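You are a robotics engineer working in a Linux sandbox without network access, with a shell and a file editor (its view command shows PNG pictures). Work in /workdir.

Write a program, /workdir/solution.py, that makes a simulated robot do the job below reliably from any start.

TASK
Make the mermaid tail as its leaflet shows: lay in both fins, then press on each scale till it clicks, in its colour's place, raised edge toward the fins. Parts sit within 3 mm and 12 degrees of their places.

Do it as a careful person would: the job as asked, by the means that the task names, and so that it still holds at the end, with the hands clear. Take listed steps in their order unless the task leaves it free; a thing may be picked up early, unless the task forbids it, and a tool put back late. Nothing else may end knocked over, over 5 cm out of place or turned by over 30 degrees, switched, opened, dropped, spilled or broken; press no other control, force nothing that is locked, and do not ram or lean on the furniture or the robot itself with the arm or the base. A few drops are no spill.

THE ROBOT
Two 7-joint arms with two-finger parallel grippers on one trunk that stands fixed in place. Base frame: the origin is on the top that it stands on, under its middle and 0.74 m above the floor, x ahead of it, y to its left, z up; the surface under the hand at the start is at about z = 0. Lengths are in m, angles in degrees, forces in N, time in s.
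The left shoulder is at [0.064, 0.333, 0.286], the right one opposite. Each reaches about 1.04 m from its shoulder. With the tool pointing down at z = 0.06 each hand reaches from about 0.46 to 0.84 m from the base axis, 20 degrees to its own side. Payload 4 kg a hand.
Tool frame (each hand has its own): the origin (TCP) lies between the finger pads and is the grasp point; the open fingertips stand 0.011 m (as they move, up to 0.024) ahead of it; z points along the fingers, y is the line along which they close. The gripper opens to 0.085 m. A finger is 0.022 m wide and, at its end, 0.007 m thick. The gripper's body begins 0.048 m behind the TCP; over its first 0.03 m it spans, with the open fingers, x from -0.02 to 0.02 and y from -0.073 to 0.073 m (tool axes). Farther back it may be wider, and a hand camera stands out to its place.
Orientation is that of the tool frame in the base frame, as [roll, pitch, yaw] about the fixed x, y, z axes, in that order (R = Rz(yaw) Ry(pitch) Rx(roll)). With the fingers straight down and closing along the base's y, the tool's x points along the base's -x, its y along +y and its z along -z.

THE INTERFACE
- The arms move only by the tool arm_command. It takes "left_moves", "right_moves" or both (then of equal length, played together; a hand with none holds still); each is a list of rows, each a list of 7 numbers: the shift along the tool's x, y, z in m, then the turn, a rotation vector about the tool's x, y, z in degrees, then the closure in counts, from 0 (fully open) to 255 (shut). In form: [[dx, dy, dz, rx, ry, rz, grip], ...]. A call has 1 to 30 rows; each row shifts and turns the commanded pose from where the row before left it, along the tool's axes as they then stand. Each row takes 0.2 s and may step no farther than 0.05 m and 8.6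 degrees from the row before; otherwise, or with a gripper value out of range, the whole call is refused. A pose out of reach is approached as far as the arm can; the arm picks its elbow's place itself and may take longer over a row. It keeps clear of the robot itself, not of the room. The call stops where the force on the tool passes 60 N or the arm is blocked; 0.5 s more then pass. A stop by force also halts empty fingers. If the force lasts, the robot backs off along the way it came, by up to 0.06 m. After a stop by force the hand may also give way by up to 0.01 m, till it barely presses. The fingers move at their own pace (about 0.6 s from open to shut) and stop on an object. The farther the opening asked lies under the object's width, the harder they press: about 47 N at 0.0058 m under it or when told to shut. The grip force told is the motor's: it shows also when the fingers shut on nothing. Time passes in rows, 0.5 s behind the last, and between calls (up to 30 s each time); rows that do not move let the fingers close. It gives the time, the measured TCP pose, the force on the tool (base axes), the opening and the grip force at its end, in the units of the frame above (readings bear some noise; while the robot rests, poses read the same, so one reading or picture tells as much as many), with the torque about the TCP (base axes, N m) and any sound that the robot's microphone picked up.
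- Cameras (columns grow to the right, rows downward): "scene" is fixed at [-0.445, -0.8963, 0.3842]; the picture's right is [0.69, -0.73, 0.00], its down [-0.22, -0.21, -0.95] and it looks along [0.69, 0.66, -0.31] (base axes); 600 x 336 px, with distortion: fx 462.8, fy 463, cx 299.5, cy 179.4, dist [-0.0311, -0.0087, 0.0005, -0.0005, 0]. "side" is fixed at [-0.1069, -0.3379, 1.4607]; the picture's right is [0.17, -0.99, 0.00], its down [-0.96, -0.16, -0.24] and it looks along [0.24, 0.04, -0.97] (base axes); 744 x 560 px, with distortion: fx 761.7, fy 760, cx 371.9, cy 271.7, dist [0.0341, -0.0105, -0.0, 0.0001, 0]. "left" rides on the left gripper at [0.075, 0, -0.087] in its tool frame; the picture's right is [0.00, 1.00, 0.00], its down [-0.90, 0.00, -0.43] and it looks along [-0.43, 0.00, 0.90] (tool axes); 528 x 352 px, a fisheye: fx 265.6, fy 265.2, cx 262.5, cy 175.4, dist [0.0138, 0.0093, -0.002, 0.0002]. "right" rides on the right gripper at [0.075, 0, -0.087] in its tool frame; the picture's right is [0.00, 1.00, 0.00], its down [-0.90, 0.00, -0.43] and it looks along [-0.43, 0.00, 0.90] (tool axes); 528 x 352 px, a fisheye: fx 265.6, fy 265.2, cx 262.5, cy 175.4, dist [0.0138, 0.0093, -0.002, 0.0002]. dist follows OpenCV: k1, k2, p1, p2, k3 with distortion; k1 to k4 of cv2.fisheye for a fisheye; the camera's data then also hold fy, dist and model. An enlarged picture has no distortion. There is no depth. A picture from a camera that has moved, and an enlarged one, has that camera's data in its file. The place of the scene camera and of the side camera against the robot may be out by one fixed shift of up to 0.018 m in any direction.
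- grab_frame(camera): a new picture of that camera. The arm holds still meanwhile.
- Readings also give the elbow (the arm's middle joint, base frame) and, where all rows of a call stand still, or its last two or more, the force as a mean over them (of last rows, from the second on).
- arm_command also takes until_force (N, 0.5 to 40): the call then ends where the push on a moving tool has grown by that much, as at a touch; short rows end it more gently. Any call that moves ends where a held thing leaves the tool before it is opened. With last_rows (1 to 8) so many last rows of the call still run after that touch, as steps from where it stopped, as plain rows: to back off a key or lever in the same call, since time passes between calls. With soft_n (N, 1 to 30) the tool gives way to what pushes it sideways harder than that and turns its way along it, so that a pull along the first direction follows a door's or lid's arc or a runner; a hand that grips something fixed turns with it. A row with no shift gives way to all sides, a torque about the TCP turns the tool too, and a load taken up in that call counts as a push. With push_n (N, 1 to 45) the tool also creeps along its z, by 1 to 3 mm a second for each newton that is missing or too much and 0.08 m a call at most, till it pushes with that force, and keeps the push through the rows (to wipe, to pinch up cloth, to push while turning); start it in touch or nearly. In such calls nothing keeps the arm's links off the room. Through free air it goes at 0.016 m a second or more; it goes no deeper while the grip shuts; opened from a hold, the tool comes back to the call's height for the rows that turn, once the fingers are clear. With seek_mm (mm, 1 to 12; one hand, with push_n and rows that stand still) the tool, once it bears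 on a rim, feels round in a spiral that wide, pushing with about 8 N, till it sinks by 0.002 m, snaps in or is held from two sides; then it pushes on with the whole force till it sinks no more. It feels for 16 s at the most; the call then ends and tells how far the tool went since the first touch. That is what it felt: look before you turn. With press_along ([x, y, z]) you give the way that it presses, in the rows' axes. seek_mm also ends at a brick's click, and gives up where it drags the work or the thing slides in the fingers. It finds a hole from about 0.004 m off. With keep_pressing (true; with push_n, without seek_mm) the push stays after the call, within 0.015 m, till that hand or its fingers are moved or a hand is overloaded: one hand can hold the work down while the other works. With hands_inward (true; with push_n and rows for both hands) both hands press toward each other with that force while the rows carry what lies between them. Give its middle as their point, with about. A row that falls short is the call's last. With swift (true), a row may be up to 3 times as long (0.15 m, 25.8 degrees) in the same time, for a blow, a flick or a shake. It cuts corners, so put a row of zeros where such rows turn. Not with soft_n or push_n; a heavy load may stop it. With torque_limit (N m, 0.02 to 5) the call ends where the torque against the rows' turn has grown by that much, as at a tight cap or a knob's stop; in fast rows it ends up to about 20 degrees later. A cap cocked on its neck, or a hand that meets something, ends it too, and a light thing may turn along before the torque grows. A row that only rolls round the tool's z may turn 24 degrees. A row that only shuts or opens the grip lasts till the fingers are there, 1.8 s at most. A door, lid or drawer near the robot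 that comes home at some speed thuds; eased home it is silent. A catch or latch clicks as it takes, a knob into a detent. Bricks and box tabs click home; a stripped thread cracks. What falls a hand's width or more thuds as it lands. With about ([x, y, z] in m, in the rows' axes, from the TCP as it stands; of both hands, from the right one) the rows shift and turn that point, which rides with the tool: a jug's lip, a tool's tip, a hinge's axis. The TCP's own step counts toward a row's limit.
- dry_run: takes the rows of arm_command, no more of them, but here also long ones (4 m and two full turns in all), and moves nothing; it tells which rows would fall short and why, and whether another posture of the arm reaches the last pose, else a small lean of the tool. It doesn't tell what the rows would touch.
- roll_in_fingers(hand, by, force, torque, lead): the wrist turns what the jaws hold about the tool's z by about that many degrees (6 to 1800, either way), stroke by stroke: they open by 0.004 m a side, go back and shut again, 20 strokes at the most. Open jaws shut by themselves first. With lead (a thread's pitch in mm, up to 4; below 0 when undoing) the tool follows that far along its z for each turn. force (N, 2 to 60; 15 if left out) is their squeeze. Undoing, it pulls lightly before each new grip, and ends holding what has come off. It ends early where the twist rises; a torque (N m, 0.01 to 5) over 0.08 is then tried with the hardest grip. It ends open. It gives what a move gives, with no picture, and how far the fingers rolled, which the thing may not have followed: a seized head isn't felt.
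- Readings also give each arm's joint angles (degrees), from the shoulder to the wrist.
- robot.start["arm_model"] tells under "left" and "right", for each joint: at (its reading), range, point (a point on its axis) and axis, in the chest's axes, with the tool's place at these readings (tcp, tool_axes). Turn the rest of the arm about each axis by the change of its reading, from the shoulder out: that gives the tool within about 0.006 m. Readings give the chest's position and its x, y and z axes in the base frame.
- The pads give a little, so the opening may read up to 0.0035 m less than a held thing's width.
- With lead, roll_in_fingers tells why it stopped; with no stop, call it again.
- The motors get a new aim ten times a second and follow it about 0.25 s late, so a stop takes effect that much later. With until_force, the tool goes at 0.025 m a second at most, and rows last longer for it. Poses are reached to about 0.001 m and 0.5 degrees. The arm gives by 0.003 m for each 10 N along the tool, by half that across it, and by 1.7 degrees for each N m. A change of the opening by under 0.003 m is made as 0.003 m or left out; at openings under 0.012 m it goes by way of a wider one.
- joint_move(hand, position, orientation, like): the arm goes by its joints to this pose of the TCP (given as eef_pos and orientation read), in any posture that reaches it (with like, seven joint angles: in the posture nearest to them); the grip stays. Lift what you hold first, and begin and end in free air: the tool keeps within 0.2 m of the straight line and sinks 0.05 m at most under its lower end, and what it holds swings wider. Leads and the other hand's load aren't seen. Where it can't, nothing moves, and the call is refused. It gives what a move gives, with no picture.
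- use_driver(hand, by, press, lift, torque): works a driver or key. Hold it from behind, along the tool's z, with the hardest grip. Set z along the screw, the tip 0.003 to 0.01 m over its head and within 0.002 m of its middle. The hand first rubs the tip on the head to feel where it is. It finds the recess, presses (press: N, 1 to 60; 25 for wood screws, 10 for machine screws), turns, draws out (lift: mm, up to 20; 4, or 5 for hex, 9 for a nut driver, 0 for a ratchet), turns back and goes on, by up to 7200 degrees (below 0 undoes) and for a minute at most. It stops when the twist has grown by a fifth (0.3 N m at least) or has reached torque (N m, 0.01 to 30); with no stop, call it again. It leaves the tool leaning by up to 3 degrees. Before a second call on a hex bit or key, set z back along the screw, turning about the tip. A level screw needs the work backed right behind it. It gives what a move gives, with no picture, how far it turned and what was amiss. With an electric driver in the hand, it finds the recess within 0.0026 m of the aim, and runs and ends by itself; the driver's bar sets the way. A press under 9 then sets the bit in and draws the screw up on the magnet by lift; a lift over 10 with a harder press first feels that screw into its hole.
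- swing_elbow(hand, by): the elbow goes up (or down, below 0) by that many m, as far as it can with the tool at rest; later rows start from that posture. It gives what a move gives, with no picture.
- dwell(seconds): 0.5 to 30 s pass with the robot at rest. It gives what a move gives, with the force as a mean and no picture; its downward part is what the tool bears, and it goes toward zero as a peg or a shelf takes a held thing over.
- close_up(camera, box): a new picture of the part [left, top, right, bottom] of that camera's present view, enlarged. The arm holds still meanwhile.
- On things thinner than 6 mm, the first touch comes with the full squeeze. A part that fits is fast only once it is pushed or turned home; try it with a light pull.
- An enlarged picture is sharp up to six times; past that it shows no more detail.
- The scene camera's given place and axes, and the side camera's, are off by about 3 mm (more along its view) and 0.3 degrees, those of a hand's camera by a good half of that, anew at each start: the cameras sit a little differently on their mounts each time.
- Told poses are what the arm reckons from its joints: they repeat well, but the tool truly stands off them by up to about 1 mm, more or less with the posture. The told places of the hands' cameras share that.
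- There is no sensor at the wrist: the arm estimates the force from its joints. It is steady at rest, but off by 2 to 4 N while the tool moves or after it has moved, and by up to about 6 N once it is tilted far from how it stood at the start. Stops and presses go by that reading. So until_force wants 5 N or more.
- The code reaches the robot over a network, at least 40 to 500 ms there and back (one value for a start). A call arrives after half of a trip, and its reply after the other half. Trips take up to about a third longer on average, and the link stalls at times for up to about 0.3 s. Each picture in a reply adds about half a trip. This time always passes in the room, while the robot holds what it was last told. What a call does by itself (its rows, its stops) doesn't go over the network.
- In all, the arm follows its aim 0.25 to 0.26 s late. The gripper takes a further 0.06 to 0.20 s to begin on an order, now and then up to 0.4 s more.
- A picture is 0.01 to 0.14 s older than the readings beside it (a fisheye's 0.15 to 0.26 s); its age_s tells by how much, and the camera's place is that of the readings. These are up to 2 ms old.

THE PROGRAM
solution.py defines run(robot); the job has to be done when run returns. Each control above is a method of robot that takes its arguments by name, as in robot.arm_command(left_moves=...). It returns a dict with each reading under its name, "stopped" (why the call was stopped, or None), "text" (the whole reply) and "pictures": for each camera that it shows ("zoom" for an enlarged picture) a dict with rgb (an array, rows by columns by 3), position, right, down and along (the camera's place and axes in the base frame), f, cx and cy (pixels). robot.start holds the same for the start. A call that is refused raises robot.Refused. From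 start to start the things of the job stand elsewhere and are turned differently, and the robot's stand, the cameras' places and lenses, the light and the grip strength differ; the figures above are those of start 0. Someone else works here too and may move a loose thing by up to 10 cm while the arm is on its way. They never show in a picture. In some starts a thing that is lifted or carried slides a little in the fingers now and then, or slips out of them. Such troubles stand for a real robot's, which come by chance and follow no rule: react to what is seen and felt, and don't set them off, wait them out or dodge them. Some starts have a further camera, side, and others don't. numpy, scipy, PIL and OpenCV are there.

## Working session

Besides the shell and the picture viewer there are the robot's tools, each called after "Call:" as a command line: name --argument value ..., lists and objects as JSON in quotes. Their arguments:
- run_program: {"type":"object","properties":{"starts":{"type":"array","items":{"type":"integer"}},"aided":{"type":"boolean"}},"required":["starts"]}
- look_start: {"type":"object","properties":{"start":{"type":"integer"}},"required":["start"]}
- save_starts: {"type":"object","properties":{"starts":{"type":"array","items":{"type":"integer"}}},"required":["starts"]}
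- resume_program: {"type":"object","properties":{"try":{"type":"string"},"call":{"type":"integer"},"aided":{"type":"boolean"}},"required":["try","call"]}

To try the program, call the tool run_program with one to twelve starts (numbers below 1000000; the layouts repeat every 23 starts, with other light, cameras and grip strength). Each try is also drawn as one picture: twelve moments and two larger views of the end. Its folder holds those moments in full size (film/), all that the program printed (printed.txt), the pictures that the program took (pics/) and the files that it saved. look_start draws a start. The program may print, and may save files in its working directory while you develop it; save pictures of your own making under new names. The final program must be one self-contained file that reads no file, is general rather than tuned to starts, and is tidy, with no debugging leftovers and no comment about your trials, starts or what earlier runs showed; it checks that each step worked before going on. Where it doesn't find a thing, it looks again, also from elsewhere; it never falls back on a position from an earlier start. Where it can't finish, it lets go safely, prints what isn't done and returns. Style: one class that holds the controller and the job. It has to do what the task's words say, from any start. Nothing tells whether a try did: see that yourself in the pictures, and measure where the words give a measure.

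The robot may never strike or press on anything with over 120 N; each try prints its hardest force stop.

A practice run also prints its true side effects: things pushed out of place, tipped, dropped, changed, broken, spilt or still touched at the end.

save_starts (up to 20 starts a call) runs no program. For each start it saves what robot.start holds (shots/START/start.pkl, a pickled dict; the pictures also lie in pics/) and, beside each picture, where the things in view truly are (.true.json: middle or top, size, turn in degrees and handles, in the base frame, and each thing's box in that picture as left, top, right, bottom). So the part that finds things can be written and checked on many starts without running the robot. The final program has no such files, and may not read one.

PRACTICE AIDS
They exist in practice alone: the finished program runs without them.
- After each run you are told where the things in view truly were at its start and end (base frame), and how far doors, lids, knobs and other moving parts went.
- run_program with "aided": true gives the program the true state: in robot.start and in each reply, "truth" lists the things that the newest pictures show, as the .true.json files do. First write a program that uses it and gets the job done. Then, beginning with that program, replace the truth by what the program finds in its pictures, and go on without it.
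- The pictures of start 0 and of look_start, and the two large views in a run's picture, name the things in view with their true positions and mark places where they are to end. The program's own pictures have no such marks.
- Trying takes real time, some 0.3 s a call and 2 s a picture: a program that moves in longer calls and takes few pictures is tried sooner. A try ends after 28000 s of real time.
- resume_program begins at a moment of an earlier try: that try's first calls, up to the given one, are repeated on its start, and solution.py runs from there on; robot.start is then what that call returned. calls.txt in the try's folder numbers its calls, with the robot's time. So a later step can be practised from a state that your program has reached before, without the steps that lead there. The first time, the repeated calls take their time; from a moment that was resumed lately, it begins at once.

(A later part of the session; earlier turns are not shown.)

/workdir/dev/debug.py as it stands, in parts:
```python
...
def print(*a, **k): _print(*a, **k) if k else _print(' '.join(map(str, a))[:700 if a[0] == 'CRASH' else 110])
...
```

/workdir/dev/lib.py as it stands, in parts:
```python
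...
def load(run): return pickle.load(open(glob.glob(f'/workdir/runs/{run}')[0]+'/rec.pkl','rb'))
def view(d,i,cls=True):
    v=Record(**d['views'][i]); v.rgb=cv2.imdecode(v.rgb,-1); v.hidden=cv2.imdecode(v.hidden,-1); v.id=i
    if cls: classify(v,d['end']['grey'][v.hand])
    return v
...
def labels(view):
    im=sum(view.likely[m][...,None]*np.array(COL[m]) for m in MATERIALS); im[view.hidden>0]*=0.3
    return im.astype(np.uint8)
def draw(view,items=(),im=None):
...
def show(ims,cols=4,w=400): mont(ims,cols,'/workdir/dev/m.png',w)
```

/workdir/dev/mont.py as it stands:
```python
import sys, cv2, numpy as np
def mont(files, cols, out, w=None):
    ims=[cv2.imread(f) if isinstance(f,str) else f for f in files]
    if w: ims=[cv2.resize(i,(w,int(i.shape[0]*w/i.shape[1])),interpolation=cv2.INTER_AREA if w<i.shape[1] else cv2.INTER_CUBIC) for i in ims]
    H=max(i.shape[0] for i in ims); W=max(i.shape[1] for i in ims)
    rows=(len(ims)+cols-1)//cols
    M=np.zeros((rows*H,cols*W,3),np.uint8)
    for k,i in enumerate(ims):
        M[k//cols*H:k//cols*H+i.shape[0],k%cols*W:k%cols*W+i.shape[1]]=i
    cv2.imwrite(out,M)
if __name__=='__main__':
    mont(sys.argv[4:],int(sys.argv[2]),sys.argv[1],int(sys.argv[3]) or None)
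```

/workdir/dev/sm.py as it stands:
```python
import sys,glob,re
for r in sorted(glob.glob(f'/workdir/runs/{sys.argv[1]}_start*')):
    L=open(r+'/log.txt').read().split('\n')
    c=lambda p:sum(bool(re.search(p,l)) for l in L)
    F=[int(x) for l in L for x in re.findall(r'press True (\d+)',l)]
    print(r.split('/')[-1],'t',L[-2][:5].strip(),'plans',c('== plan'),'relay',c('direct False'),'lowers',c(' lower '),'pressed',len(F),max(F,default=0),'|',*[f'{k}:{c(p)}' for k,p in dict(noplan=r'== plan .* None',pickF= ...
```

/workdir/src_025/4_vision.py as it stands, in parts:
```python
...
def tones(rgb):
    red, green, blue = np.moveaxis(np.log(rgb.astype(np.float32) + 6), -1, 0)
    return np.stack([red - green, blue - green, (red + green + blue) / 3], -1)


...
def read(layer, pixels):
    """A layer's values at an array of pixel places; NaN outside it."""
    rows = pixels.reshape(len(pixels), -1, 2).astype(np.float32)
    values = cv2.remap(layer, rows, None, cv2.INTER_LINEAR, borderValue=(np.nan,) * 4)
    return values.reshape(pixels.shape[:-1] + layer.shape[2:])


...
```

Call:
run_program --starts '[230,461,694,926,1159,1391,1622,1853,2084,2318,2550,2768]'

```text
start 230: the program ran to its end; ended at 1860 s after 932 calls; force stops 0; side effects: none; picture: runs/026_start230/film.png
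truly, at the start (base frame, m): tail form middle [0.305, -0.205, 0.01], turned -90.0 degrees; tail fin middle [0.533, 0.116, 0.005], turned 21.0 degrees; tail fin middle [0.47, -0.252, 0.005], turned 57.0 degrees; purple tail scale middle [0.46, -0.207, 0.011], turned 140.0 degrees; pink tail scale middle [0.208, -0.693, 0.01], turned 170.0 degrees; pink tail scale middle [0.246, 0.167, 0.022], turned -89.0 degrees; purple tail scale middle [0.162, 0.144, 0.01], turned 172.0 degrees; pink tail scale middle [0.275, -0.567, 0.022], turned 159.0 degrees; white tail scale middle [0.141, -0.604, 0.01], turned 99.0 degrees; pink tail scale middle [0.353, -0.686, 0.01], turned 60.0 degrees; purple tail scale middle [0.132, -0.408, 0.01], turned -59.0 degrees; pink tail scale middle [0.403, -0.003, 0.01], turned 106.0 degrees; pink tail scale middle [0.133, 0.053, 0.01], turned -168.0 degrees; purple tail scale middle [0.439, -0.609, 0.01], turned 57.0 degrees; white tail scale middle [0.189, -0.535, 0.01], turned 5.0 degrees; pink tail scale middle [0.161, -0.112, 0.01], turned -73.0 degrees
truly, at the end (base frame, m): tail form middle [0.305, -0.205, 0.01], turned -90.0 degrees; tail fin middle [0.354, -0.31, 0.019], turned -48.0 degrees; tail fin middle [0.254, -0.31, 0.019], turned -132.0 degrees; purple tail scale middle [0.376, -0.142, 0.024], turned -91.0 degrees; pink tail scale middle [0.352, -0.108, 0.024], turned -90.0 degrees; pink tail scale middle [0.282, -0.074, 0.024], turned -92.0 degrees; purple tail scale middle [0.235, -0.074, 0.024], turned -91.0 degrees; pink tail scale middle [0.305, -0.176, 0.024], turned -90.0 degrees; white tail scale middle [0.328, -0.21, 0.024], turned -90.0 degrees; pink tail scale middle [0.258, -0.108, 0.024], turned -90.0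 degrees; purple tail scale middle [0.376, -0.074, 0.024], turned -90.0 degrees; pink tail scale middle [0.329, -0.074, 0.024], turned -90.0 degrees; pink tail scale middle [0.282, -0.142, 0.024], turned -91.0 degrees; purple tail scale middle [0.305, -0.244, 0.024], turned -88.0 degrees; white tail scale middle [0.352, -0.176, 0.024], turned -91.0 degrees; pink tail scale middle [0.329, -0.142, 0.024], turned -91.0 degrees
laid 19 1543s real

start 461: the program ran to its end; ended at 1833 s after 901 calls; force stops 0; side effects: none; picture: runs/026_start461/film.png
truly, at the start (base frame, m): tail form middle [0.255, -0.255, 0.01], turned -90.0 degrees; tail fin middle [0.421, -0.152, 0.005], turned -103.0 degrees; tail fin middle [0.412, -0.347, 0.005], turned -95.0 degrees; purple tail scale middle [0.315, 0.131, 0.022], turned 176.0 degrees; pink tail scale middle [0.104, -0.595, 0.01], turned 154.0 degrees; pink tail scale middle [0.1, -0.172, 0.01], turned -114.0 degrees; purple tail scale middle [0.246, 0.104, 0.022], turned -65.0 degrees; pink tail scale middle [0.427, -0.574, 0.01], turned 27.0 degrees; white tail scale middle [0.296, -0.726, 0.01], turned 33.0 degrees; pink tail scale middle [0.183, -0.585, 0.022], turned 84.0 degrees; purple tail scale middle [0.421, -0.289, 0.01], turned -23.0 degrees; pink tail scale middle [0.267, 0.032, 0.022], turned -141.0 degrees; pink tail scale middle [0.098, 0.159, 0.01], turned 108.0 degrees; purple tail scale middle [0.359, -0.477, 0.022], turned 120.0 degrees; white tail scale middle [0.441, -0.398, 0.012], turned 60.0 degrees; pink tail scale middle [0.091, 0.006, 0.01], turned 4.0 degrees
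truly, at the end (base frame, m): tail form middle [0.255, -0.255, 0.01], turned -90.0 degrees; tail fin middle [0.204, -0.36, 0.019], turned -132.0 degrees; tail fin middle [0.305, -0.36, 0.019], turned -48.0 degrees; purple tail scale middle [0.255, -0.294, 0.024], turned -90.0 degrees; pink tail scale middle [0.302, -0.158, 0.024], turned -90.0 degrees; pink tail scale middle [0.231, -0.192, 0.024], turned -91.0 degrees; purple tail scale middle [0.325, -0.192, 0.024], turned -89.0 degrees; pink tail scale middle [0.231, -0.124, 0.024], turned -90.0 degrees; white tail scale middle [0.302, -0.226, 0.024], turned -90.0 degrees; pink tail scale middle [0.208, -0.158, 0.024], turned -91.0 degrees; purple tail scale middle [0.325, -0.124, 0.024], turned -90.0 degrees; pink tail scale middle [0.255, -0.226, 0.024], turned -91.0 degrees; pink tail scale middle [0.278, -0.192, 0.024], turned -90.0 degrees; purple tail scale middle [0.184, -0.192, 0.024], turned -89.0 degrees; white tail scale middle [0.278, -0.26, 0.024], turned -92.0 degrees; pink tail scale middle [0.278, -0.124, 0.024], turned -87.0 degrees
laid 19 1592s real

start 694: the program ran to its end; ended at 1976 s after 949 calls; force stops 0; side effects: none; picture: runs/026_start694/film.png
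truly, at the start (base frame, m): tail form middle [0.222, 0.104, 0.01], turned -100.0 degrees; tail fin middle [0.477, 0.211, 0.005], turned -124.0 degrees; tail fin middle [0.469, -0.021, 0.005], turned -98.0 degrees; purple tail scale middle [0.476, 0.311, 0.01], turned 158.0 degrees; pink tail scale middle [0.291, -0.376, 0.01], turned -91.0 degrees; pink tail scale middle [0.143, 0.461, 0.01], turned 41.0 degrees; purple tail scale middle [0.186, 0.375, 0.011], turned -48.0 degrees; pink tail scale middle [0.499, -0.152, 0.01], turned -10.0 degrees; white tail scale middle [0.175, -0.367, 0.01], turned 117.0 degrees; pink tail scale middle [0.15, -0.194, 0.01], turned 24.0 degrees; purple tail scale middle [0.435, 0.08, 0.01], turned 75.0 degrees; pink tail scale middle [0.379, 0.489, 0.022], turned 61.0 degrees; pink tail scale middle [0.226, 0.54, 0.011], turned 37.0 degrees; purple tail scale middle [0.433, -0.233, 0.012], turned -21.0 degrees; white tail scale middle [0.388, -0.126, 0.022], turned -43.0 degrees; pink tail scale middle [0.484, 0.165, 0.011], turned -68.0 degrees
truly, at the end (base frame, m): tail form middle [0.222, 0.104, 0.01], turned -100.0 degrees; tail fin middle [0.154, 0.01, 0.019], turned -142.0 degrees; tail fin middle [0.253, -0.009, 0.019], turned -58.0 degrees; purple tail scale middle [0.303, 0.154, 0.024], turned -101.0 degrees; pink tail scale middle [0.286, 0.191, 0.024], turned -100.0 degrees; pink tail scale middle [0.268, 0.229, 0.024], turned -100.0 degrees; purple tail scale middle [0.315, 0.221, 0.024], turned -100.0 degrees; pink tail scale middle [0.21, 0.17, 0.024], turned -100.0 degrees; white tail scale middle [0.239, 0.2, 0.024], turned -101.0 degrees; pink tail scale middle [0.193, 0.208, 0.024], turned -101.0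 degrees; purple tail scale middle [0.215, 0.066, 0.024], turned -101.0 degrees; pink tail scale middle [0.222, 0.237, 0.024], turned -100.0 degrees; pink tail scale middle [0.256, 0.162, 0.024], turned -100.0 degrees; purple tail scale middle [0.176, 0.246, 0.024], turned -100.0 degrees; white tail scale middle [0.198, 0.103, 0.024], turned -100.0 degrees; pink tail scale middle [0.227, 0.133, 0.024], turned -100.0 degrees
laid 19 1689s real

start 926: the program ran to its end; ended at 1959 s after 1034 calls; force stops 0; side effects: none; picture: runs/026_start926/film.png
truly, at the start (base frame, m): tail form middle [0.287, 0.167, 0.01], turned -88.0 degrees; tail fin middle [0.585, 0.396, 0.005], turned -19.0 degrees; tail fin middle [0.488, -0.01, 0.005], turned -105.0 degrees; purple tail scale middle [0.454, 0.181, 0.01], turned -66.0 degrees; pink tail scale middle [0.168, -0.096, 0.01], turned -80.0 degrees; pink tail scale middle [0.585, 0.444, 0.01], turned -136.0 degrees; purple tail scale middle [0.4, 0.582, 0.012], turned 158.0 degrees; pink tail scale middle [0.241, -0.06, 0.012], turned 147.0 degrees; white tail scale middle [0.152, -0.166, 0.01], turned 92.0 degrees; pink tail scale middle [0.446, -0.296, 0.01], turned 155.0 degrees; purple tail scale middle [0.503, -0.114, 0.01], turned -175.0 degrees; pink tail scale middle [0.263, 0.625, 0.01], turned 59.0 degrees; pink tail scale middle [0.453, 0.322, 0.01], turned -53.0 degrees; purple tail scale middle [0.436, -0.201, 0.01], turned -162.0 degrees; white tail scale middle [0.141, -0.261, 0.01], turned 114.0 degrees; pink tail scale middle [0.386, 0.498, 0.022], turned -54.0 degrees
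truly, at the end (base frame, m): tail form middle [0.287, 0.167, 0.01], turned -88.0 degrees; tail fin middle [0.241, 0.059, 0.019], turned -130.0 degrees; tail fin middle [0.34, 0.063, 0.019], turned -46.0 degrees; purple tail scale middle [0.214, 0.227, 0.024], turned -88.0 degrees; pink tail scale middle [0.305, 0.298, 0.024], turned -89.0 degrees; pink tail scale middle [0.236, 0.262, 0.024], turned -88.0 degrees; purple tail scale middle [0.288, 0.128, 0.024], turned -88.0 degrees; pink tail scale middle [0.286, 0.196, 0.024], turned -88.0 degrees; white tail scale middle [0.333, 0.197, 0.024], turned -87.0 degrees; pink tail scale middle [0.261, 0.229, 0.024], turned -89.0 degrees; purple tail scale middle [0.211, 0.295, 0.024], turned -88.0 degrees; pink tail scale middle [0.258, 0.297, 0.024], turned -88.0 degrees; pink tail scale middle [0.33, 0.265, 0.024], turned -87.0 degrees; purple tail scale middle [0.355, 0.232, 0.024], turned -88.0 degrees; white tail scale middle [0.283, 0.264, 0.024], turned -88.0 degrees; pink tail scale middle [0.308, 0.23, 0.024], turned -89.0 degrees
laid 19 1697s real

start 1159: the program ran to its end; ended at 2158 s after 1106 calls; force stops 0; side effects: none; picture: runs/026_start1159/film.png
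truly, at the start (base frame, m): tail form middle [0.265, -0.026, 0.01], turned -93.0 degrees; tail fin middle [0.465, 0.13, 0.005], turned -90.0 degrees; tail fin middle [0.483, -0.442, 0.005], turned 71.0 degrees; purple tail scale middle [0.428, 0.137, 0.012], turned 164.0 degrees; pink tail scale middle [0.467, -0.401, 0.011], turned 140.0 degrees; pink tail scale middle [0.453, -0.036, 0.01], turned -106.0 degrees; purple tail scale middle [0.453, 0.217, 0.01], turned 152.0 degrees; pink tail scale middle [0.188, -0.411, 0.011], turned 79.0 degrees; white tail scale middle [0.419, -0.294, 0.01], turned -162.0 degrees; pink tail scale middle [0.391, -0.49, 0.01], turned -175.0 degrees; purple tail scale middle [0.28, -0.461, 0.01], turned -79.0 degrees; pink tail scale middle [0.157, 0.196, 0.01], turned 25.0 degrees; pink tail scale middle [0.381, 0.446, 0.01], turned 127.0 degrees; purple tail scale middle [0.471, -0.156, 0.01], turned -159.0 degrees; white tail scale middle [0.17, -0.313, 0.01], turned 137.0 degrees; pink tail scale middle [0.206, 0.389, 0.022], turned 134.0 degrees
truly, at the end (base frame, m): tail form middle [0.265, -0.026, 0.01], turned -93.0 degrees; tail fin middle [0.31, -0.134, 0.019], turned -51.0 degrees; tail fin middle [0.21, -0.128, 0.019], turned -134.0 degrees; purple tail scale middle [0.263, -0.065, 0.024], turned -94.0 degrees; pink tail scale middle [0.25, 0.106, 0.024], turned -94.0 degrees; pink tail scale middle [0.267, 0.003, 0.024], turned -94.0 degrees; purple tail scale middle [0.339, 0.033, 0.024], turned -94.0 degrees; pink tail scale middle [0.318, 0.068, 0.024], turned -95.0 degrees; white tail scale middle [0.271, 0.071, 0.024], turned -94.0 degrees; pink tail scale middle [0.293, 0.035, 0.024], turned -94.0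 degrees; purple tail scale middle [0.343, 0.101, 0.024], turned -94.0 degrees; pink tail scale middle [0.246, 0.038, 0.024], turned -94.0 degrees; pink tail scale middle [0.296, 0.103, 0.024], turned -94.0 degrees; purple tail scale middle [0.199, 0.041, 0.024], turned -94.0 degrees; white tail scale middle [0.314, 0.0, 0.024], turned -94.0 degrees; pink tail scale middle [0.224, 0.073, 0.024], turned -93.0 degrees
laid 19 1865s real

start 1391: the program ran to its end; ended at 1697 s after 899 calls; force stops 0; side effects: none; picture: runs/026_start1391/film.png
truly, at the start (base frame, m): tail form middle [0.305, -0.205, 0.01], turned -90.0 degrees; tail fin middle [0.533, 0.099, 0.005], turned 57.0 degrees; tail fin middle [0.466, -0.188, 0.005], turned -102.0 degrees; purple tail scale middle [0.131, 0.169, 0.01], turned 109.0 degrees; pink tail scale middle [0.484, -0.508, 0.01], turned 161.0 degrees; pink tail scale middle [0.245, 0.263, 0.011], turned 180.0 degrees; purple tail scale middle [0.384, 0.272, 0.01], turned 161.0 degrees; pink tail scale middle [0.129, -0.602, 0.01], turned -48.0 degrees; white tail scale middle [0.337, -0.685, 0.01], turned 65.0 degrees; pink tail scale middle [0.158, -0.313, 0.01], turned -3.0 degrees; purple tail scale middle [0.336, -0.424, 0.022], turned -170.0 degrees; pink tail scale middle [0.16, 0.043, 0.01], turned -142.0 degrees; pink tail scale middle [0.366, 0.191, 0.022], turned -132.0 degrees; purple tail scale middle [0.139, -0.401, 0.01], turned -3.0 degrees; white tail scale middle [0.478, -0.59, 0.01], turned 68.0 degrees; pink tail scale middle [0.164, -0.221, 0.01], turned 72.0 degrees
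truly, at the end (base frame, m): tail form middle [0.305, -0.205, 0.01], turned -90.0 degrees; tail fin middle [0.255, -0.311, 0.019], turned -132.0 degrees; tail fin middle [0.356, -0.311, 0.019], turned -48.0 degrees; purple tail scale middle [0.235, -0.142, 0.024], turned -91.0 degrees; pink tail scale middle [0.282, -0.142, 0.024], turned -90.0 degrees; pink tail scale middle [0.305, -0.176, 0.024], turned -90.0 degrees; purple tail scale middle [0.376, -0.074, 0.024], turned -90.0 degrees; pink tail scale middle [0.258, -0.108, 0.024], turned -90.0 degrees; white tail scale middle [0.258, -0.176, 0.024], turned -91.0 degrees; pink tail scale middle [0.329, -0.074, 0.024], turned -89.0 degrees; purple tail scale middle [0.305, -0.244, 0.024], turned -91.0 degrees; pink tail scale middle [0.329, -0.142, 0.024], turned -90.0 degrees; pink tail scale middle [0.282, -0.074, 0.024], turned -90.0 degrees; purple tail scale middle [0.235, -0.074, 0.024], turned -90.0 degrees; white tail scale middle [0.328, -0.21, 0.024], turned -90.0 degrees; pink tail scale middle [0.352, -0.108, 0.024], turned -90.0 degrees
laid 19 1453s real

start 1622: the program ran to its end; ended at 2012 s after 955 calls; force stops 0; side effects: none; picture: runs/026_start1622/film.png
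truly, at the start (base frame, m): tail form middle [0.307, -0.177, 0.01], turned -91.0 degrees; tail fin middle [0.464, -0.153, 0.005], turned -95.0 degrees; tail fin middle [0.459, -0.3, 0.005], turned 99.0 degrees; purple tail scale middle [0.312, 0.259, 0.01], turned 58.0 degrees; pink tail scale middle [0.213, -0.485, 0.022], turned -106.0 degrees; pink tail scale middle [0.388, 0.214, 0.022], turned 35.0 degrees; purple tail scale middle [0.149, -0.02, 0.01], turned -51.0 degrees; pink tail scale middle [0.508, -0.486, 0.01], turned -98.0 degrees; white tail scale middle [0.154, -0.327, 0.01], turned -30.0 degrees; pink tail scale middle [0.393, -0.532, 0.01], turned 142.0 degrees; purple tail scale middle [0.484, -0.267, 0.011], turned 105.0 degrees; pink tail scale middle [0.215, 0.067, 0.022], turned -154.0 degrees; pink tail scale middle [0.139, 0.205, 0.01], turned 13.0 degrees; purple tail scale middle [0.208, -0.684, 0.01], turned 50.0 degrees; white tail scale middle [0.494, -0.411, 0.01], turned 79.0 degrees; pink tail scale middle [0.394, 0.072, 0.022], turned 58.0 degrees
truly, at the end (base frame, m): tail form middle [0.307, -0.177, 0.01], turned -91.0 degrees; tail fin middle [0.255, -0.281, 0.019], turned -133.0 degrees; tail fin middle [0.355, -0.283, 0.019], turned -49.0 degrees; purple tail scale middle [0.379, -0.047, 0.024], turned -91.0 degrees; pink tail scale middle [0.285, -0.045, 0.024], turned -91.0 degrees; pink tail scale middle [0.284, -0.113, 0.024], turned -91.0 degrees; purple tail scale middle [0.238, -0.045, 0.024], turned -91.0 degrees; pink tail scale middle [0.261, -0.079, 0.024], turned -91.0 degrees; white tail scale middle [0.308, -0.08, 0.024], turned -92.0 degrees; pink tail scale middle [0.331, -0.114, 0.024], turned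 -91.0 degrees; purple tail scale middle [0.237, -0.113, 0.024], turned -91.0 degrees; pink tail scale middle [0.307, -0.148, 0.024], turned -91.0 degrees; pink tail scale middle [0.355, -0.08, 0.024], turned -91.0 degrees; purple tail scale middle [0.306, -0.216, 0.024], turned -91.0 degrees; white tail scale middle [0.283, -0.181, 0.024], turned -91.0 degrees; pink tail scale middle [0.332, -0.046, 0.024], turned -92.0 degrees
laid 19 1595s real

start 1853: the program ran to its end; ended at 2089 s after 1059 calls; force stops 0; side effects: none; picture: runs/026_start1853/film.png
truly, at the start (base frame, m): tail form middle [0.305, -0.005, 0.01], turned -90.0 degrees; tail fin middle [0.502, 0.075, 0.005], turned -96.0 degrees; tail fin middle [0.582, -0.225, 0.005], turned -110.0 degrees; purple tail scale middle [0.531, 0.032, 0.01], turned -85.0 degrees; pink tail scale middle [0.27, -0.387, 0.022], turned -90.0 degrees; pink tail scale middle [0.134, 0.205, 0.01], turned -37.0 degrees; purple tail scale middle [0.372, 0.326, 0.022], turned 147.0 degrees; pink tail scale middle [0.314, -0.455, 0.01], turned -63.0 degrees; white tail scale middle [0.389, -0.221, 0.022], turned -97.0 degrees; pink tail scale middle [0.456, -0.466, 0.01], turned -174.0 degrees; purple tail scale middle [0.383, -0.306, 0.022], turned -97.0 degrees; pink tail scale middle [0.375, 0.436, 0.012], turned 51.0 degrees; pink tail scale middle [0.231, 0.482, 0.01], turned 150.0 degrees; purple tail scale middle [0.473, -0.064, 0.01], turned -65.0 degrees; white tail scale middle [0.154, -0.172, 0.01], turned 153.0 degrees; pink tail scale middle [0.415, 0.205, 0.016], turned -69.0 degrees
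truly, at the end (base frame, m): tail form middle [0.305, -0.005, 0.01], turned -90.0 degrees; tail fin middle [0.355, -0.11, 0.019], turned -48.0 degrees; tail fin middle [0.255, -0.11, 0.019], turned -132.0 degrees; purple tail scale middle [0.234, 0.058, 0.024], turned -91.0 degrees; pink tail scale middle [0.281, 0.058, 0.024], turned -91.0 degrees; pink tail scale middle [0.352, 0.092, 0.024], turned -90.0 degrees; purple tail scale middle [0.234, 0.126, 0.024], turned -91.0 degrees; pink tail scale middle [0.328, 0.126, 0.024], turned -90.0 degrees; white tail scale middle [0.282, -0.01, 0.024], turned -91.0 degrees; pink tail scale middle [0.305, 0.024, 0.024], turned -90.0 degrees; purple tail scale middle [0.305, -0.044, 0.024], turned -91.0 degrees; pink tail scale middle [0.328, 0.058, 0.024], turned -89.0 degrees; pink tail scale middle [0.258, 0.092, 0.024], turned -91.0 degrees; purple tail scale middle [0.375, 0.058, 0.024], turned -91.0 degrees; white tail scale middle [0.352, 0.024, 0.024], turned -91.0 degrees; pink tail scale middle [0.281, 0.126, 0.024], turned -90.0 degrees
laid 19 1843s real

start 2084: the program ran to its end; ended at 2113 s after 1469 calls; force stops 0; side effects: none; picture: runs/026_start2084/film.png
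truly, at the start (base frame, m): tail form middle [0.259, 0.102, 0.01], turned -91.0 degrees; tail fin middle [0.48, 0.258, 0.005], turned -83.0 degrees; tail fin middle [0.44, 0.053, 0.005], turned -69.0 degrees; purple tail scale middle [0.386, 0.396, 0.022], turned -155.0 degrees; pink tail scale middle [0.461, -0.223, 0.01], turned 160.0 degrees; pink tail scale middle [0.47, 0.26, 0.02], turned 113.0 degrees; purple tail scale middle [0.356, 0.307, 0.011], turned -160.0 degrees; pink tail scale middle [0.278, -0.312, 0.022], turned -32.0 degrees; white tail scale middle [0.297, -0.386, 0.01], turned 172.0 degrees; pink tail scale middle [0.133, -0.242, 0.01], turned -142.0 degrees; purple tail scale middle [0.447, 0.037, 0.02], turned 110.0 degrees; pink tail scale middle [0.465, 0.488, 0.01], turned -127.0 degrees; pink tail scale middle [0.248, 0.586, 0.01], turned -29.0 degrees; purple tail scale middle [0.187, -0.136, 0.011], turned 63.0 degrees; white tail scale middle [0.459, -0.332, 0.01], turned -108.0 degrees; pink tail scale middle [0.421, 0.134, 0.01], turned -27.0 degrees
truly, at the end (base frame, m): tail form middle [0.259, 0.102, 0.01], turned -91.0 degrees; tail fin middle [0.48, 0.258, 0.005], turned -83.0 degrees; tail fin middle [0.44, 0.053, 0.005], turned -69.0 degrees; purple tail scale middle [0.386, 0.396, 0.022], turned -155.0 degrees; pink tail scale middle [0.461, -0.223, 0.01], turned 160.0 degrees; pink tail scale middle [0.47, 0.26, 0.02], turned 113.0 degrees; purple tail scale middle [0.356, 0.307, 0.011], turned -160.0 degrees; pink tail scale middle [0.278, -0.312, 0.022], turned -32.0 degrees; white tail scale middle [0.297, -0.386, 0.01], turned 172.0 degrees; pink tail scale middle [0.133, -0.242, 0.01], turned -142.0 degrees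; purple tail scale middle [0.447, 0.037, 0.02], turned 110.0 degrees; pink tail scale middle [0.465, 0.488, 0.01], turned -127.0 degrees; pink tail scale middle [0.248, 0.586, 0.01], turned -29.0 degrees; purple tail scale middle [0.187, -0.136, 0.011], turned 63.0 degrees; white tail scale middle [0.459, -0.332, 0.01], turned -108.0 degrees; pink tail scale middle [0.421, 0.134, 0.01], turned -27.0 degrees
Stopped: the fin 1 could not be put in. Not done: fin 1, fin 2, purple scale 1 of row 1, white scale 1 of row 
laid 0 1636s real

start 2318: the program ran to its end; ended at 1771 s after 880 calls; force stops 0; side effects: none; picture: runs/026_start2318/film.png
truly, at the start (base frame, m): tail form middle [0.206, 0.093, 0.01], turned -95.0 degrees; tail fin middle [0.472, 0.243, 0.005], turned -111.0 degrees; tail fin middle [0.417, 0.057, 0.005], turned 132.0 degrees; purple tail scale middle [0.328, 0.568, 0.01], turned 66.0 degrees; pink tail scale middle [0.384, -0.368, 0.01], turned -122.0 degrees; pink tail scale middle [0.447, 0.101, 0.01], turned -13.0 degrees; purple tail scale middle [0.472, 0.372, 0.01], turned 126.0 degrees; pink tail scale middle [0.188, -0.378, 0.01], turned -113.0 degrees; white tail scale middle [0.296, -0.258, 0.022], turned 13.0 degrees; pink tail scale middle [0.46, -0.13, 0.01], turned -109.0 degrees; purple tail scale middle [0.139, -0.246, 0.01], turned -149.0 degrees; pink tail scale middle [0.396, 0.241, 0.01], turned -70.0 degrees; pink tail scale middle [0.161, 0.433, 0.01], turned -18.0 degrees; purple tail scale middle [0.169, -0.154, 0.01], turned 97.0 degrees; white tail scale middle [0.294, -0.369, 0.01], turned 136.0 degrees; pink tail scale middle [0.248, 0.554, 0.01], turned 9.0 degrees
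truly, at the end (base frame, m): tail form middle [0.207, 0.093, 0.01], turned -95.0 degrees; tail fin middle [0.247, -0.016, 0.019], turned -53.0 degrees; tail fin middle [0.147, -0.008, 0.019], turned -137.0 degrees; purple tail scale middle [0.148, 0.23, 0.024], turned -95.0 degrees; pink tail scale middle [0.241, 0.221, 0.024], turned -95.0 degrees; pink tail scale middle [0.209, 0.122, 0.024], turned -95.0 degrees; purple tail scale middle [0.142, 0.162, 0.024], turned -96.0 degrees; pink tail scale middle [0.168, 0.194, 0.024], turned -95.0 degrees; white tail scale middle [0.256, 0.118, 0.024], turned -95.0 degrees; pink tail scale middle [0.189, 0.158, 0.024], turned -95.0 degrees; purple tail scale middle [0.282, 0.149, 0.024], turned -95.0 degrees; pink tail scale middle [0.235, 0.154, 0.024], turned -97.0 degrees; pink tail scale middle [0.195, 0.225, 0.024], turned -95.0 degrees; purple tail scale middle [0.288, 0.217, 0.024], turned -95.0 degrees; white tail scale middle [0.183, 0.09, 0.024], turned -95.0 degrees; pink tail scale middle [0.262, 0.185, 0.024], turned -94.0 degrees
laid 19 1543s real

start 2550: the program ran to its end; ended at 1830 s after 965 calls; force stops 0; side effects: none; picture: runs/026_start2550/film.png
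truly, at the start (base frame, m): tail form middle [0.234, -0.084, 0.01], turned 84.0 degrees; tail fin middle [0.453, -0.026, 0.005], turned 151.0 degrees; tail fin middle [0.466, -0.373, 0.005], turned 86.0 degrees; purple tail scale middle [0.251, 0.355, 0.01], turned -173.0 degrees; pink tail scale middle [0.49, -0.453, 0.01], turned -134.0 degrees; pink tail scale middle [0.436, -0.092, 0.01], turned -151.0 degrees; purple tail scale middle [0.389, 0.158, 0.022], turned 148.0 degrees; pink tail scale middle [0.235, -0.463, 0.022], turned 52.0 degrees; white tail scale middle [0.429, -0.359, 0.01], turned -35.0 degrees; pink tail scale middle [0.132, -0.509, 0.01], turned 69.0 degrees; purple tail scale middle [0.389, -0.461, 0.022], turned 56.0 degrees; pink tail scale middle [0.25, 0.229, 0.022], turned -67.0 degrees; pink tail scale middle [0.346, 0.372, 0.01], turned 65.0 degrees; purple tail scale middle [0.214, -0.346, 0.022], turned -113.0 degrees; white tail scale middle [0.272, -0.552, 0.012], turned -85.0 degrees; pink tail scale middle [0.473, 0.115, 0.01], turned 6.0 degrees
truly, at the end (base frame, m): tail form middle [0.234, -0.084, 0.01], turned 84.0 degrees; tail fin middle [0.196, 0.026, 0.019], turned 125.0 degrees; tail fin middle [0.295, 0.015, 0.019], turned 42.0 degrees; purple tail scale middle [0.157, -0.139, 0.024], turned 84.0 degrees; pink tail scale middle [0.176, -0.175, 0.024], turned 83.0 degrees; pink tail scale middle [0.231, -0.113, 0.024], turned 84.0 degrees; purple tail scale middle [0.297, -0.154, 0.024], turned 84.0 degrees; pink tail scale middle [0.196, -0.211, 0.024], turned 84.0 degrees; white tail scale middle [0.211, -0.076, 0.024], turned 83.0 degrees; pink tail scale middle [0.27, -0.185, 0.024], turned 84.0 degrees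; purple tail scale middle [0.149, -0.206, 0.024], turned 82.0 degrees; pink tail scale middle [0.243, -0.217, 0.024], turned 83.0 degrees; pink tail scale middle [0.203, -0.144, 0.024], turned 84.0 degrees; purple tail scale middle [0.238, -0.045, 0.024], turned 84.0 degrees; white tail scale middle [0.223, -0.18, 0.024], turned 84.0 degrees; pink tail scale middle [0.25, -0.149, 0.024], turned 84.0 degrees
laid 19 1561s real

start 2768: the program ran to its end; ended at 2182 s after 957 calls; force stops 0; side effects: none; picture: runs/026_start2768/film.png
truly, at the start (base frame, m): tail form middle [0.314, -0.013, 0.01], turned -89.0 degrees; tail fin middle [0.483, 0.126, 0.005], turned -95.0 degrees; tail fin middle [0.476, -0.053, 0.005], turned -97.0 degrees; purple tail scale middle [0.449, 0.23, 0.01], turned 28.0 degrees; pink tail scale middle [0.486, -0.396, 0.01], turned 162.0 degrees; pink tail scale middle [0.241, 0.29, 0.022], turned 20.0 degrees; purple tail scale middle [0.156, 0.318, 0.012], turned 159.0 degrees; pink tail scale middle [0.145, -0.252, 0.01], turned 50.0 degrees; white tail scale middle [0.152, -0.181, 0.01], turned -7.0 degrees; pink tail scale middle [0.215, -0.465, 0.01], turned 101.0 degrees; purple tail scale middle [0.394, -0.385, 0.022], turned 165.0 degrees; pink tail scale middle [0.323, 0.322, 0.022], turned 137.0 degrees; pink tail scale middle [0.452, 0.366, 0.01], turned 27.0 degrees; purple tail scale middle [0.438, -0.259, 0.01], turned -137.0 degrees; white tail scale middle [0.221, -0.334, 0.022], turned 169.0 degrees; pink tail scale middle [0.484, 0.083, 0.019], turned -166.0 degrees
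truly, at the end (base frame, m): tail form middle [0.315, -0.013, 0.01], turned -89.0 degrees; tail fin middle [0.367, -0.117, 0.019], turned -47.0 degrees; tail fin middle [0.266, -0.119, 0.019], turned -131.0 degrees; purple tail scale middle [0.384, 0.051, 0.024], turned -89.0 degrees; pink tail scale middle [0.289, 0.118, 0.024], turned -90.0 degrees; pink tail scale middle [0.266, 0.083, 0.024], turned -89.0 degrees; purple tail scale middle [0.383, 0.119, 0.024], turned -90.0 degrees; pink tail scale middle [0.336, 0.118, 0.024], turned -89.0 degrees; white tail scale middle [0.361, 0.017, 0.024], turned -89.0 degrees; pink tail scale middle [0.337, 0.05, 0.024], turned -89.0 degrees; purple tail scale middle [0.315, -0.052, 0.024], turned -90.0 degrees; pink tail scale middle [0.314, 0.016, 0.024], turned -89.0 degrees; pink tail scale middle [0.36, 0.085, 0.024], turned -89.0 degrees; purple tail scale middle [0.242, 0.117, 0.024], turned -89.0 degrees; white tail scale middle [0.267, 0.015, 0.024], turned -89.0 degrees; pink tail scale middle [0.29, 0.05, 0.024], turned -89.0 degrees
laid 19 1807s real
```

```bash
cd /workdir; python3 dev/sm.py 026; head -45 runs/026_start2084/log.txt | tr -s ' ' | cut -c1-215
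```

```text
026_start1159 t 1861 plans 37 relay 14 lowers 28 pressed 17 43 | pickF:9 holdF:1 travF:1 left:1 search:1 odd:1
026_start1391 t 1450 plans 23 relay 3 lowers 22 pressed 17 41 | pickF:1 holdF:1 refused:1 odd:1
026_start1622 t 1589 plans 25 relay 5 lowers 27 pressed 17 37 | holdF:1 travF:1 left:1 search:1 odd:1
026_start1853 t 1839 plans 25 relay 4 lowers 58 pressed 17 42 | holdF:1 travF:1 left:1 search:1 odd:1
026_start2084 t 1631 plans 4 relay 0 lowers 0 pressed 0 0 | noplan:4 odd:2
026_start230 t 1538 plans 25 relay 4 lowers 24 pressed 17 42 | pickF:2 holdF:1 odd:1
026_start2318 t 1538 plans 22 relay 2 lowers 31 pressed 17 42 | pickF:1 odd:1
026_start2550 t 1554 plans 24 relay 5 lowers 28 pressed 17 38 | odd:2
026_start2768 t 1803 plans 26 relay 7 lowers 25 pressed 17 35 | pickF:1 holdF:1 odd:1
026_start461 t 1587 plans 24 relay 3 lowers 25 pressed 17 44 | pickF:2 odd:1
026_start694 t 1683 plans 24 relay 4 lowers 24 pressed 17 43 | holdF:1 odd:1
026_start926 t 1697 plans 27 relay 6 lowers 30 pressed 17 43 | pickF:2 pressF:1 travF:1 left:1 search:1 stop:1 odd:1
 24 odd posture [ -8.1 0. 19.2 107.6 -18.2 82.5 121.3] [-27. 0.5 0. 107. -18.2 82.5 121. ]
 37 fixtures [0, 1, 2, 3, 4, 5, 6, 7] [258.0 101.8 0.0 y-91.2 t0.0] leaflet [545.0 0.3 0.0 y4.0 t0.0] ['[304.6 -224.4 0.0 y90.1 t0.0]']
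 78 calibrated [257.9 102.8 0.0 y-91.2 t0.0] ['[ 0.9 -3.1 3.9] [-0.1 -0.2 -0. ]', '[ 1.8 -1.2 1.6] [-0.1 -0.2 0.1]'] views to 16
 85 stock 0 [16, 17] [420. 132. 16.] 1.2s purple[420.4 134.9 0.0 y-26.9 t0.0]0.98 missing 18
 93 stock 1 [18, 19] [472. 268. 16.] 1.5s purple[469.9 260.8 11.4 y111.8 t4.9]0.83 purple[473.7 260.5 41.5 y-48.9 t70.6]0.79 missing 16
 102 stock 2 [20, 21] [484. 224. 16.] 2.0s purple[469.3 260.6 11.4 y112.0 t4.0]0.94 missing 17
 110 stock 3 [22, 23] [484. 296. 16.] 1.9s purple[469.7 261.1 10.6 y112.0 t3.6]0.93 purple[477.0 280.0 -0.3 y141.7 t20.8]0.71 purple[485.6 251.7 27.1 y124.7 t97.8]0.71 missing 15
 117 stock 4 [24, 25] [352. 304. 16.] 0.3s purple[357.6 308.6 4.0 y-159.6 t18.0]0.95 missing 14
 125 stock 5 [26, 27] [384. 396. 16.] 1.1s purple[385.9 395.9 13.7 y-154.6 t1.0]0.99 missing 14
 131 stock 6 [28, 29] [460. 488. 16.] 0.2s purple[463.9 487.2 0.0 y-127.3 t0.0]0.94 missing 14
 139 stock 7 [30, 31] [464. 816. 16.] 0.2s missing 14
 146 stock 8 [32, 33] [244. 584. 16.] 0.2s purple[248.4 586.2 3.2 y-29.1 t1.1]0.95 missing 14
 158 stock 9 [34, 35] [440. 52. 16.] 2.7s purple[421.1 133.8 0.0 y-26.5 t0.0]0.97 purple[446.6 37.8 12.4 y110.8 t2.6]0.80 purple[434.8 46.9 33.7 y93.3 t69.4]0.75 missing 14
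 167 stock 10 [36, 37] [428. 80. 16.] 2.0s purple[420.3 134.4 0.0 y-26.8 t0.0]0.98 purple[445.4 38.4 12.3 y110.5 t3.8]0.89 missing 14
 177 stock 11 [38, 39] [ 296. -384. 16.] 1.2s pink[278.4 -312.8 12.0 y-32.6 t0.0]1.00 white[296.7 -385.8 0.0 y173.1 t0.0]0.97 missing 12
 184 stock 12 [40, 41] [ 200. -368. 16.] 0.3s purple[200.8 -367.1 0.0 y-84.6 t0.0]0.98 missing 12
 193 stock 13 [42, 43] [ 132. -244. 16.] 0.3s pink[132.8 -242.5 0.0 y-141.4 t0.0]0.98 missing 11
 199 stock 14 [44, 45] [ 188. -136. 16.] 0.2s purple[188.1 -136.8 1.3 y62.8 t13.0]0.98 missing 11
 205 stock 15 [46, 47] [ 432. -112. 16.] 0.2s white[432.5 -113.6 0.0 y-176.8 t0.0]0.98 missing 10
 212 stock 16 [48, 49] [ 460. -224. 16.] 0.5s pink[460.7 -222.5 0.0 y160.3 t0.0]0.97 missing 9
 218 stock 17 [50, 51] [ 460. -332. 16.] 0.3s white[459.5 -331.6 0.0 y-107.5 t0.0]0.99 missing 8
 225 stock 18 [52, 53] [ 416. -264. 16.] 0.6s white[459.4 -331.5 0.0 y-107.7 t0.0]1.00 pink[460.6 -222.6 0.0 y159.9 t0.0]0.99 missing 8
 233 stock 19 [54, 55] [356. 860. 16.] 0.3s missing 8
 239 stock 20 [56, 57] [312. 872. 16.] 0.1s missing 8
 247 stock 21 [58, 59] [272. 876. 16.] 0.2s missing 8
 253 stock 22 [60, 61] [240. 880. 16.] 0.1s missing 8
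 258 stock 23 [62, 63] [208. 888. 16.] 0.1s missing 8
 263 stock 24 [64, 65] [176. 892. 16.] 0.4s missing 8
 269 stock 25 [66, 67] [144. 896. 16.] 0.1s missing 8
 275 stock 26 [68, 69] [388. 956. 16.] 0.1s missing 8
 280 stock 27 [70, 71] [312. 912. 16.] 0.1s missing 8
 286 stock 28 [72, 73] [276. 908. 16.] 0.2s missing 8
 291 stock 29 [74, 75] [236. 912. 16.] 0.2s missing 8
 298 stock 30 [76, 77] [196. 916. 16.] 0.3s missing 8
 304 stock 31 [78, 79] [164. 920. 16.] 0.1s missing 8
 310 stock 32 [80, 81] [108. 884. 16.] 0.1s missing 8
 316 stock 33 [82, 83] [432. 808. 16.] 0.2s missing 8
 322 stock 34 [84, 85] [376. 828. 16.] 0.1s missing 8
 327 stock 35 [86, 87] [324. 844. 16.] 0.1s missing 8
 333 stock 36 [88, 89] [288. 848. 16.] 0.1s missing 8
 338 stock 37 [90, 91] [252. 852. 16.] 0.2s missing 8
 344 stock 38 [92, 93] [216. 856. 16.] 0.2s missing 8
 350 stock 39 [94, 95] [184. 860. 16.] 0.3s missing 8
 356 stock 40 [96, 97] [152. 864. 16.] 0.1s missing 8
 363 stock 41 [98, 99] [468. 920. 16.] 0.2s missing 8
```

```bash
cd /workdir && cat > dev/c13.py <<'E'
exec(open('/workdir/dev/lib.py').read())
d=load('026_start2084'); print(d['end']['grey'])
vs=[view(d,i) for i in (0,1,4,5,20,46)]
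for v in vs:
    t=tones(v.rgb); print(v.id,v.hand,np.median(t[v.hidden==0],0))
show([draw(v) for v in vs[:4]]+[labels(v) for v in vs[:4]]+[draw(vs[4]),labels(vs[4]),draw(vs[5]),labels(vs[5])],4,330)
E
python3 dev/c13.py
```

```text
{'left': array([-0.02, -0.11,  5.26], dtype=float32), 'right': array([0.01, 0.02, 4.89], dtype=float32)}
0 left [-0.15  0.12  5.07]
1 left [-0.15  0.12  5.09]
4 right [0.01 0.02 5.  ]
5 right [0.01 0.02 4.95]
20 left [-0.15  0.12  5.01]
46 right [0.01 0.02 4.87]
```

View /workdir/dev/m.png

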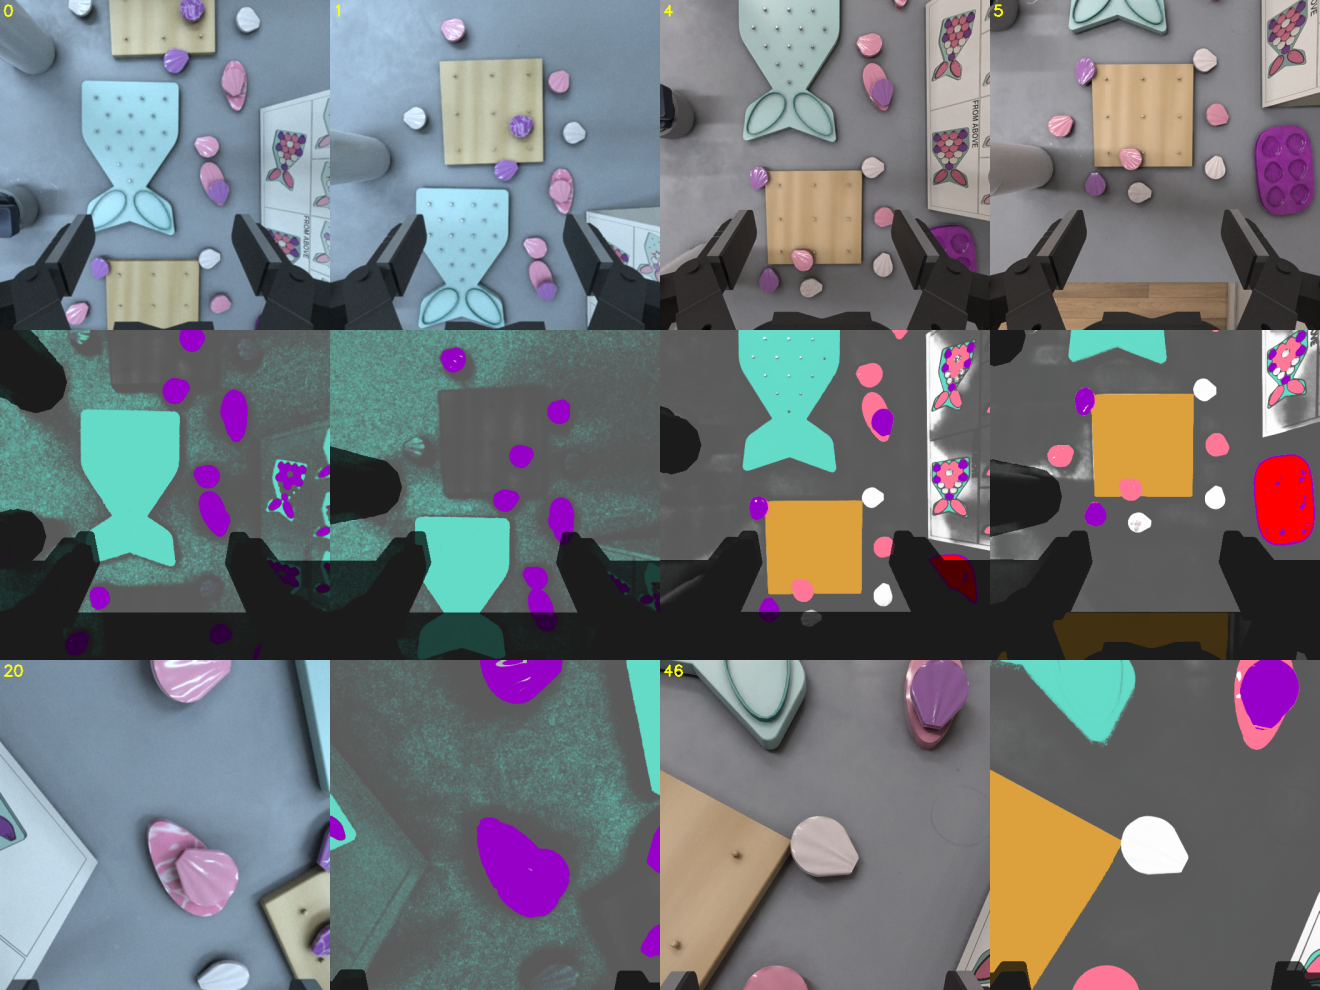

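Call:
save_starts --starts '[3001,3002,3003,3004,3005,3006,3007,3008,3009,3010,3011,3012,3013,3014,3015,3016,3017,3018,3019,3020]'

```text
shots/3001: start.pkl, pics/000_scene.true.json, pics/000_right.true.json, pics/000_left.true.json, pics/000_side.true.json
shots/3002: start.pkl, pics/000_scene.true.json, pics/000_right.true.json, pics/000_left.true.json, pics/000_side.true.json
shots/3003: start.pkl, pics/000_scene.true.json, pics/000_right.true.json, pics/000_left.true.json, pics/000_side.true.json
shots/3004: start.pkl, pics/000_scene.true.json, pics/000_right.true.json, pics/000_left.true.json, pics/000_side.true.json
shots/3005: start.pkl, pics/000_scene.true.json, pics/000_right.true.json, pics/000_left.true.json, pics/000_side.true.json
shots/3006: start.pkl, pics/000_scene.true.json, pics/000_right.true.json, pics/000_left.true.json, pics/000_side.true.json
shots/3007: start.pkl, pics/000_scene.true.json, pics/000_right.true.json, pics/000_left.true.json, pics/000_side.true.json
shots/3008: start.pkl, pics/000_scene.true.json, pics/000_right.true.json, pics/000_left.true.json, pics/000_side.true.json
shots/3009: start.pkl, pics/000_scene.true.json, pics/000_right.true.json, pics/000_left.true.json, pics/000_side.true.json
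shots/3010: start.pkl, pics/000_scene.true.json, pics/000_right.true.json, pics/000_left.true.json, pics/000_side.true.json
shots/3011: start.pkl, pics/000_scene.true.json, pics/000_right.true.json, pics/000_left.true.json, pics/000_side.true.json
shots/3012: start.pkl, pics/000_scene.true.json, pics/000_right.true.json, pics/000_left.true.json, pics/000_side.true.json
shots/3013: start.pkl, pics/000_scene.true.json, pics/000_right.true.json, pics/000_left.true.json, pics/000_side.true.json
shots/3014: start.pkl, pics/000_scene.true.json, pics/000_right.true.json, pics/000_left.true.json, pics/000_side.true.json
shots/3015: start.pkl, pics/000_scene.true.json, pics/000_right.true.json, pics/000_left.true.json, pics/000_side.true.json
shots/3016: start.pkl, pics/000_scene.true.json, pics/000_right.true.json, pics/000_left.true.json, pics/000_side.true.json
shots/3017: start.pkl, pics/000_scene.true.json, pics/000_right.true.json, pics/000_left.true.json, pics/000_side.true.json
shots/3018: start.pkl, pics/000_scene.true.json, pics/000_right.true.json, pics/000_left.true.json, pics/000_side.true.json
shots/3019: start.pkl, pics/000_scene.true.json, pics/000_right.true.json, pics/000_left.true.json, pics/000_side.true.json
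shots/3020: start.pkl, pics/000_scene.true.json, pics/000_right.true.json, pics/000_left.true.json, pics/000_side.true.json
```

Call:
save_starts --starts '[3021,3022,3023,3024,3025,3026,3027,3028,3029,3030,3031,3032,3033,3034,3035,3036,3037,3038,3039,3040]'

```text
shots/3021: start.pkl, pics/000_scene.true.json, pics/000_right.true.json, pics/000_left.true.json, pics/000_side.true.json
shots/3022: start.pkl, pics/000_scene.true.json, pics/000_right.true.json, pics/000_left.true.json, pics/000_side.true.json
shots/3023: start.pkl, pics/000_scene.true.json, pics/000_right.true.json, pics/000_left.true.json, pics/000_side.true.json
shots/3024: start.pkl, pics/000_scene.true.json, pics/000_right.true.json, pics/000_left.true.json, pics/000_side.true.json
shots/3025: start.pkl, pics/000_scene.true.json, pics/000_right.true.json, pics/000_left.true.json, pics/000_side.true.json
shots/3026: start.pkl, pics/000_scene.true.json, pics/000_right.true.json, pics/000_left.true.json, pics/000_side.true.json
shots/3027: start.pkl, pics/000_scene.true.json, pics/000_right.true.json, pics/000_left.true.json, pics/000_side.true.json
shots/3028: start.pkl, pics/000_scene.true.json, pics/000_right.true.json, pics/000_left.true.json, pics/000_side.true.json
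shots/3029: start.pkl, pics/000_scene.true.json, pics/000_right.true.json, pics/000_left.true.json, pics/000_side.true.json
shots/3030: start.pkl, pics/000_scene.true.json, pics/000_right.true.json, pics/000_left.true.json, pics/000_side.true.json
shots/3031: start.pkl, pics/000_scene.true.json, pics/000_right.true.json, pics/000_left.true.json, pics/000_side.true.json
shots/3032: start.pkl, pics/000_scene.true.json, pics/000_right.true.json, pics/000_left.true.json, pics/000_side.true.json
shots/3033: start.pkl, pics/000_scene.true.json, pics/000_right.true.json, pics/000_left.true.json, pics/000_side.true.json
shots/3034: start.pkl, pics/000_scene.true.json, pics/000_right.true.json, pics/000_left.true.json, pics/000_side.true.json
shots/3035: start.pkl, pics/000_scene.true.json, pics/000_right.true.json, pics/000_left.true.json, pics/000_side.true.json
shots/3036: start.pkl, pics/000_scene.true.json, pics/000_right.true.json, pics/000_left.true.json, pics/000_side.true.json
shots/3037: start.pkl, pics/000_scene.true.json, pics/000_right.true.json, pics/000_left.true.json, pics/000_side.true.json
shots/3038: start.pkl, pics/000_scene.true.json, pics/000_right.true.json, pics/000_left.true.json, pics/000_side.true.json
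shots/3039: start.pkl, pics/000_scene.true.json, pics/000_right.true.json, pics/000_left.true.json, pics/000_side.true.json
shots/3040: start.pkl, pics/000_scene.true.json, pics/000_right.true.json, pics/000_left.true.json, pics/000_side.true.json
```

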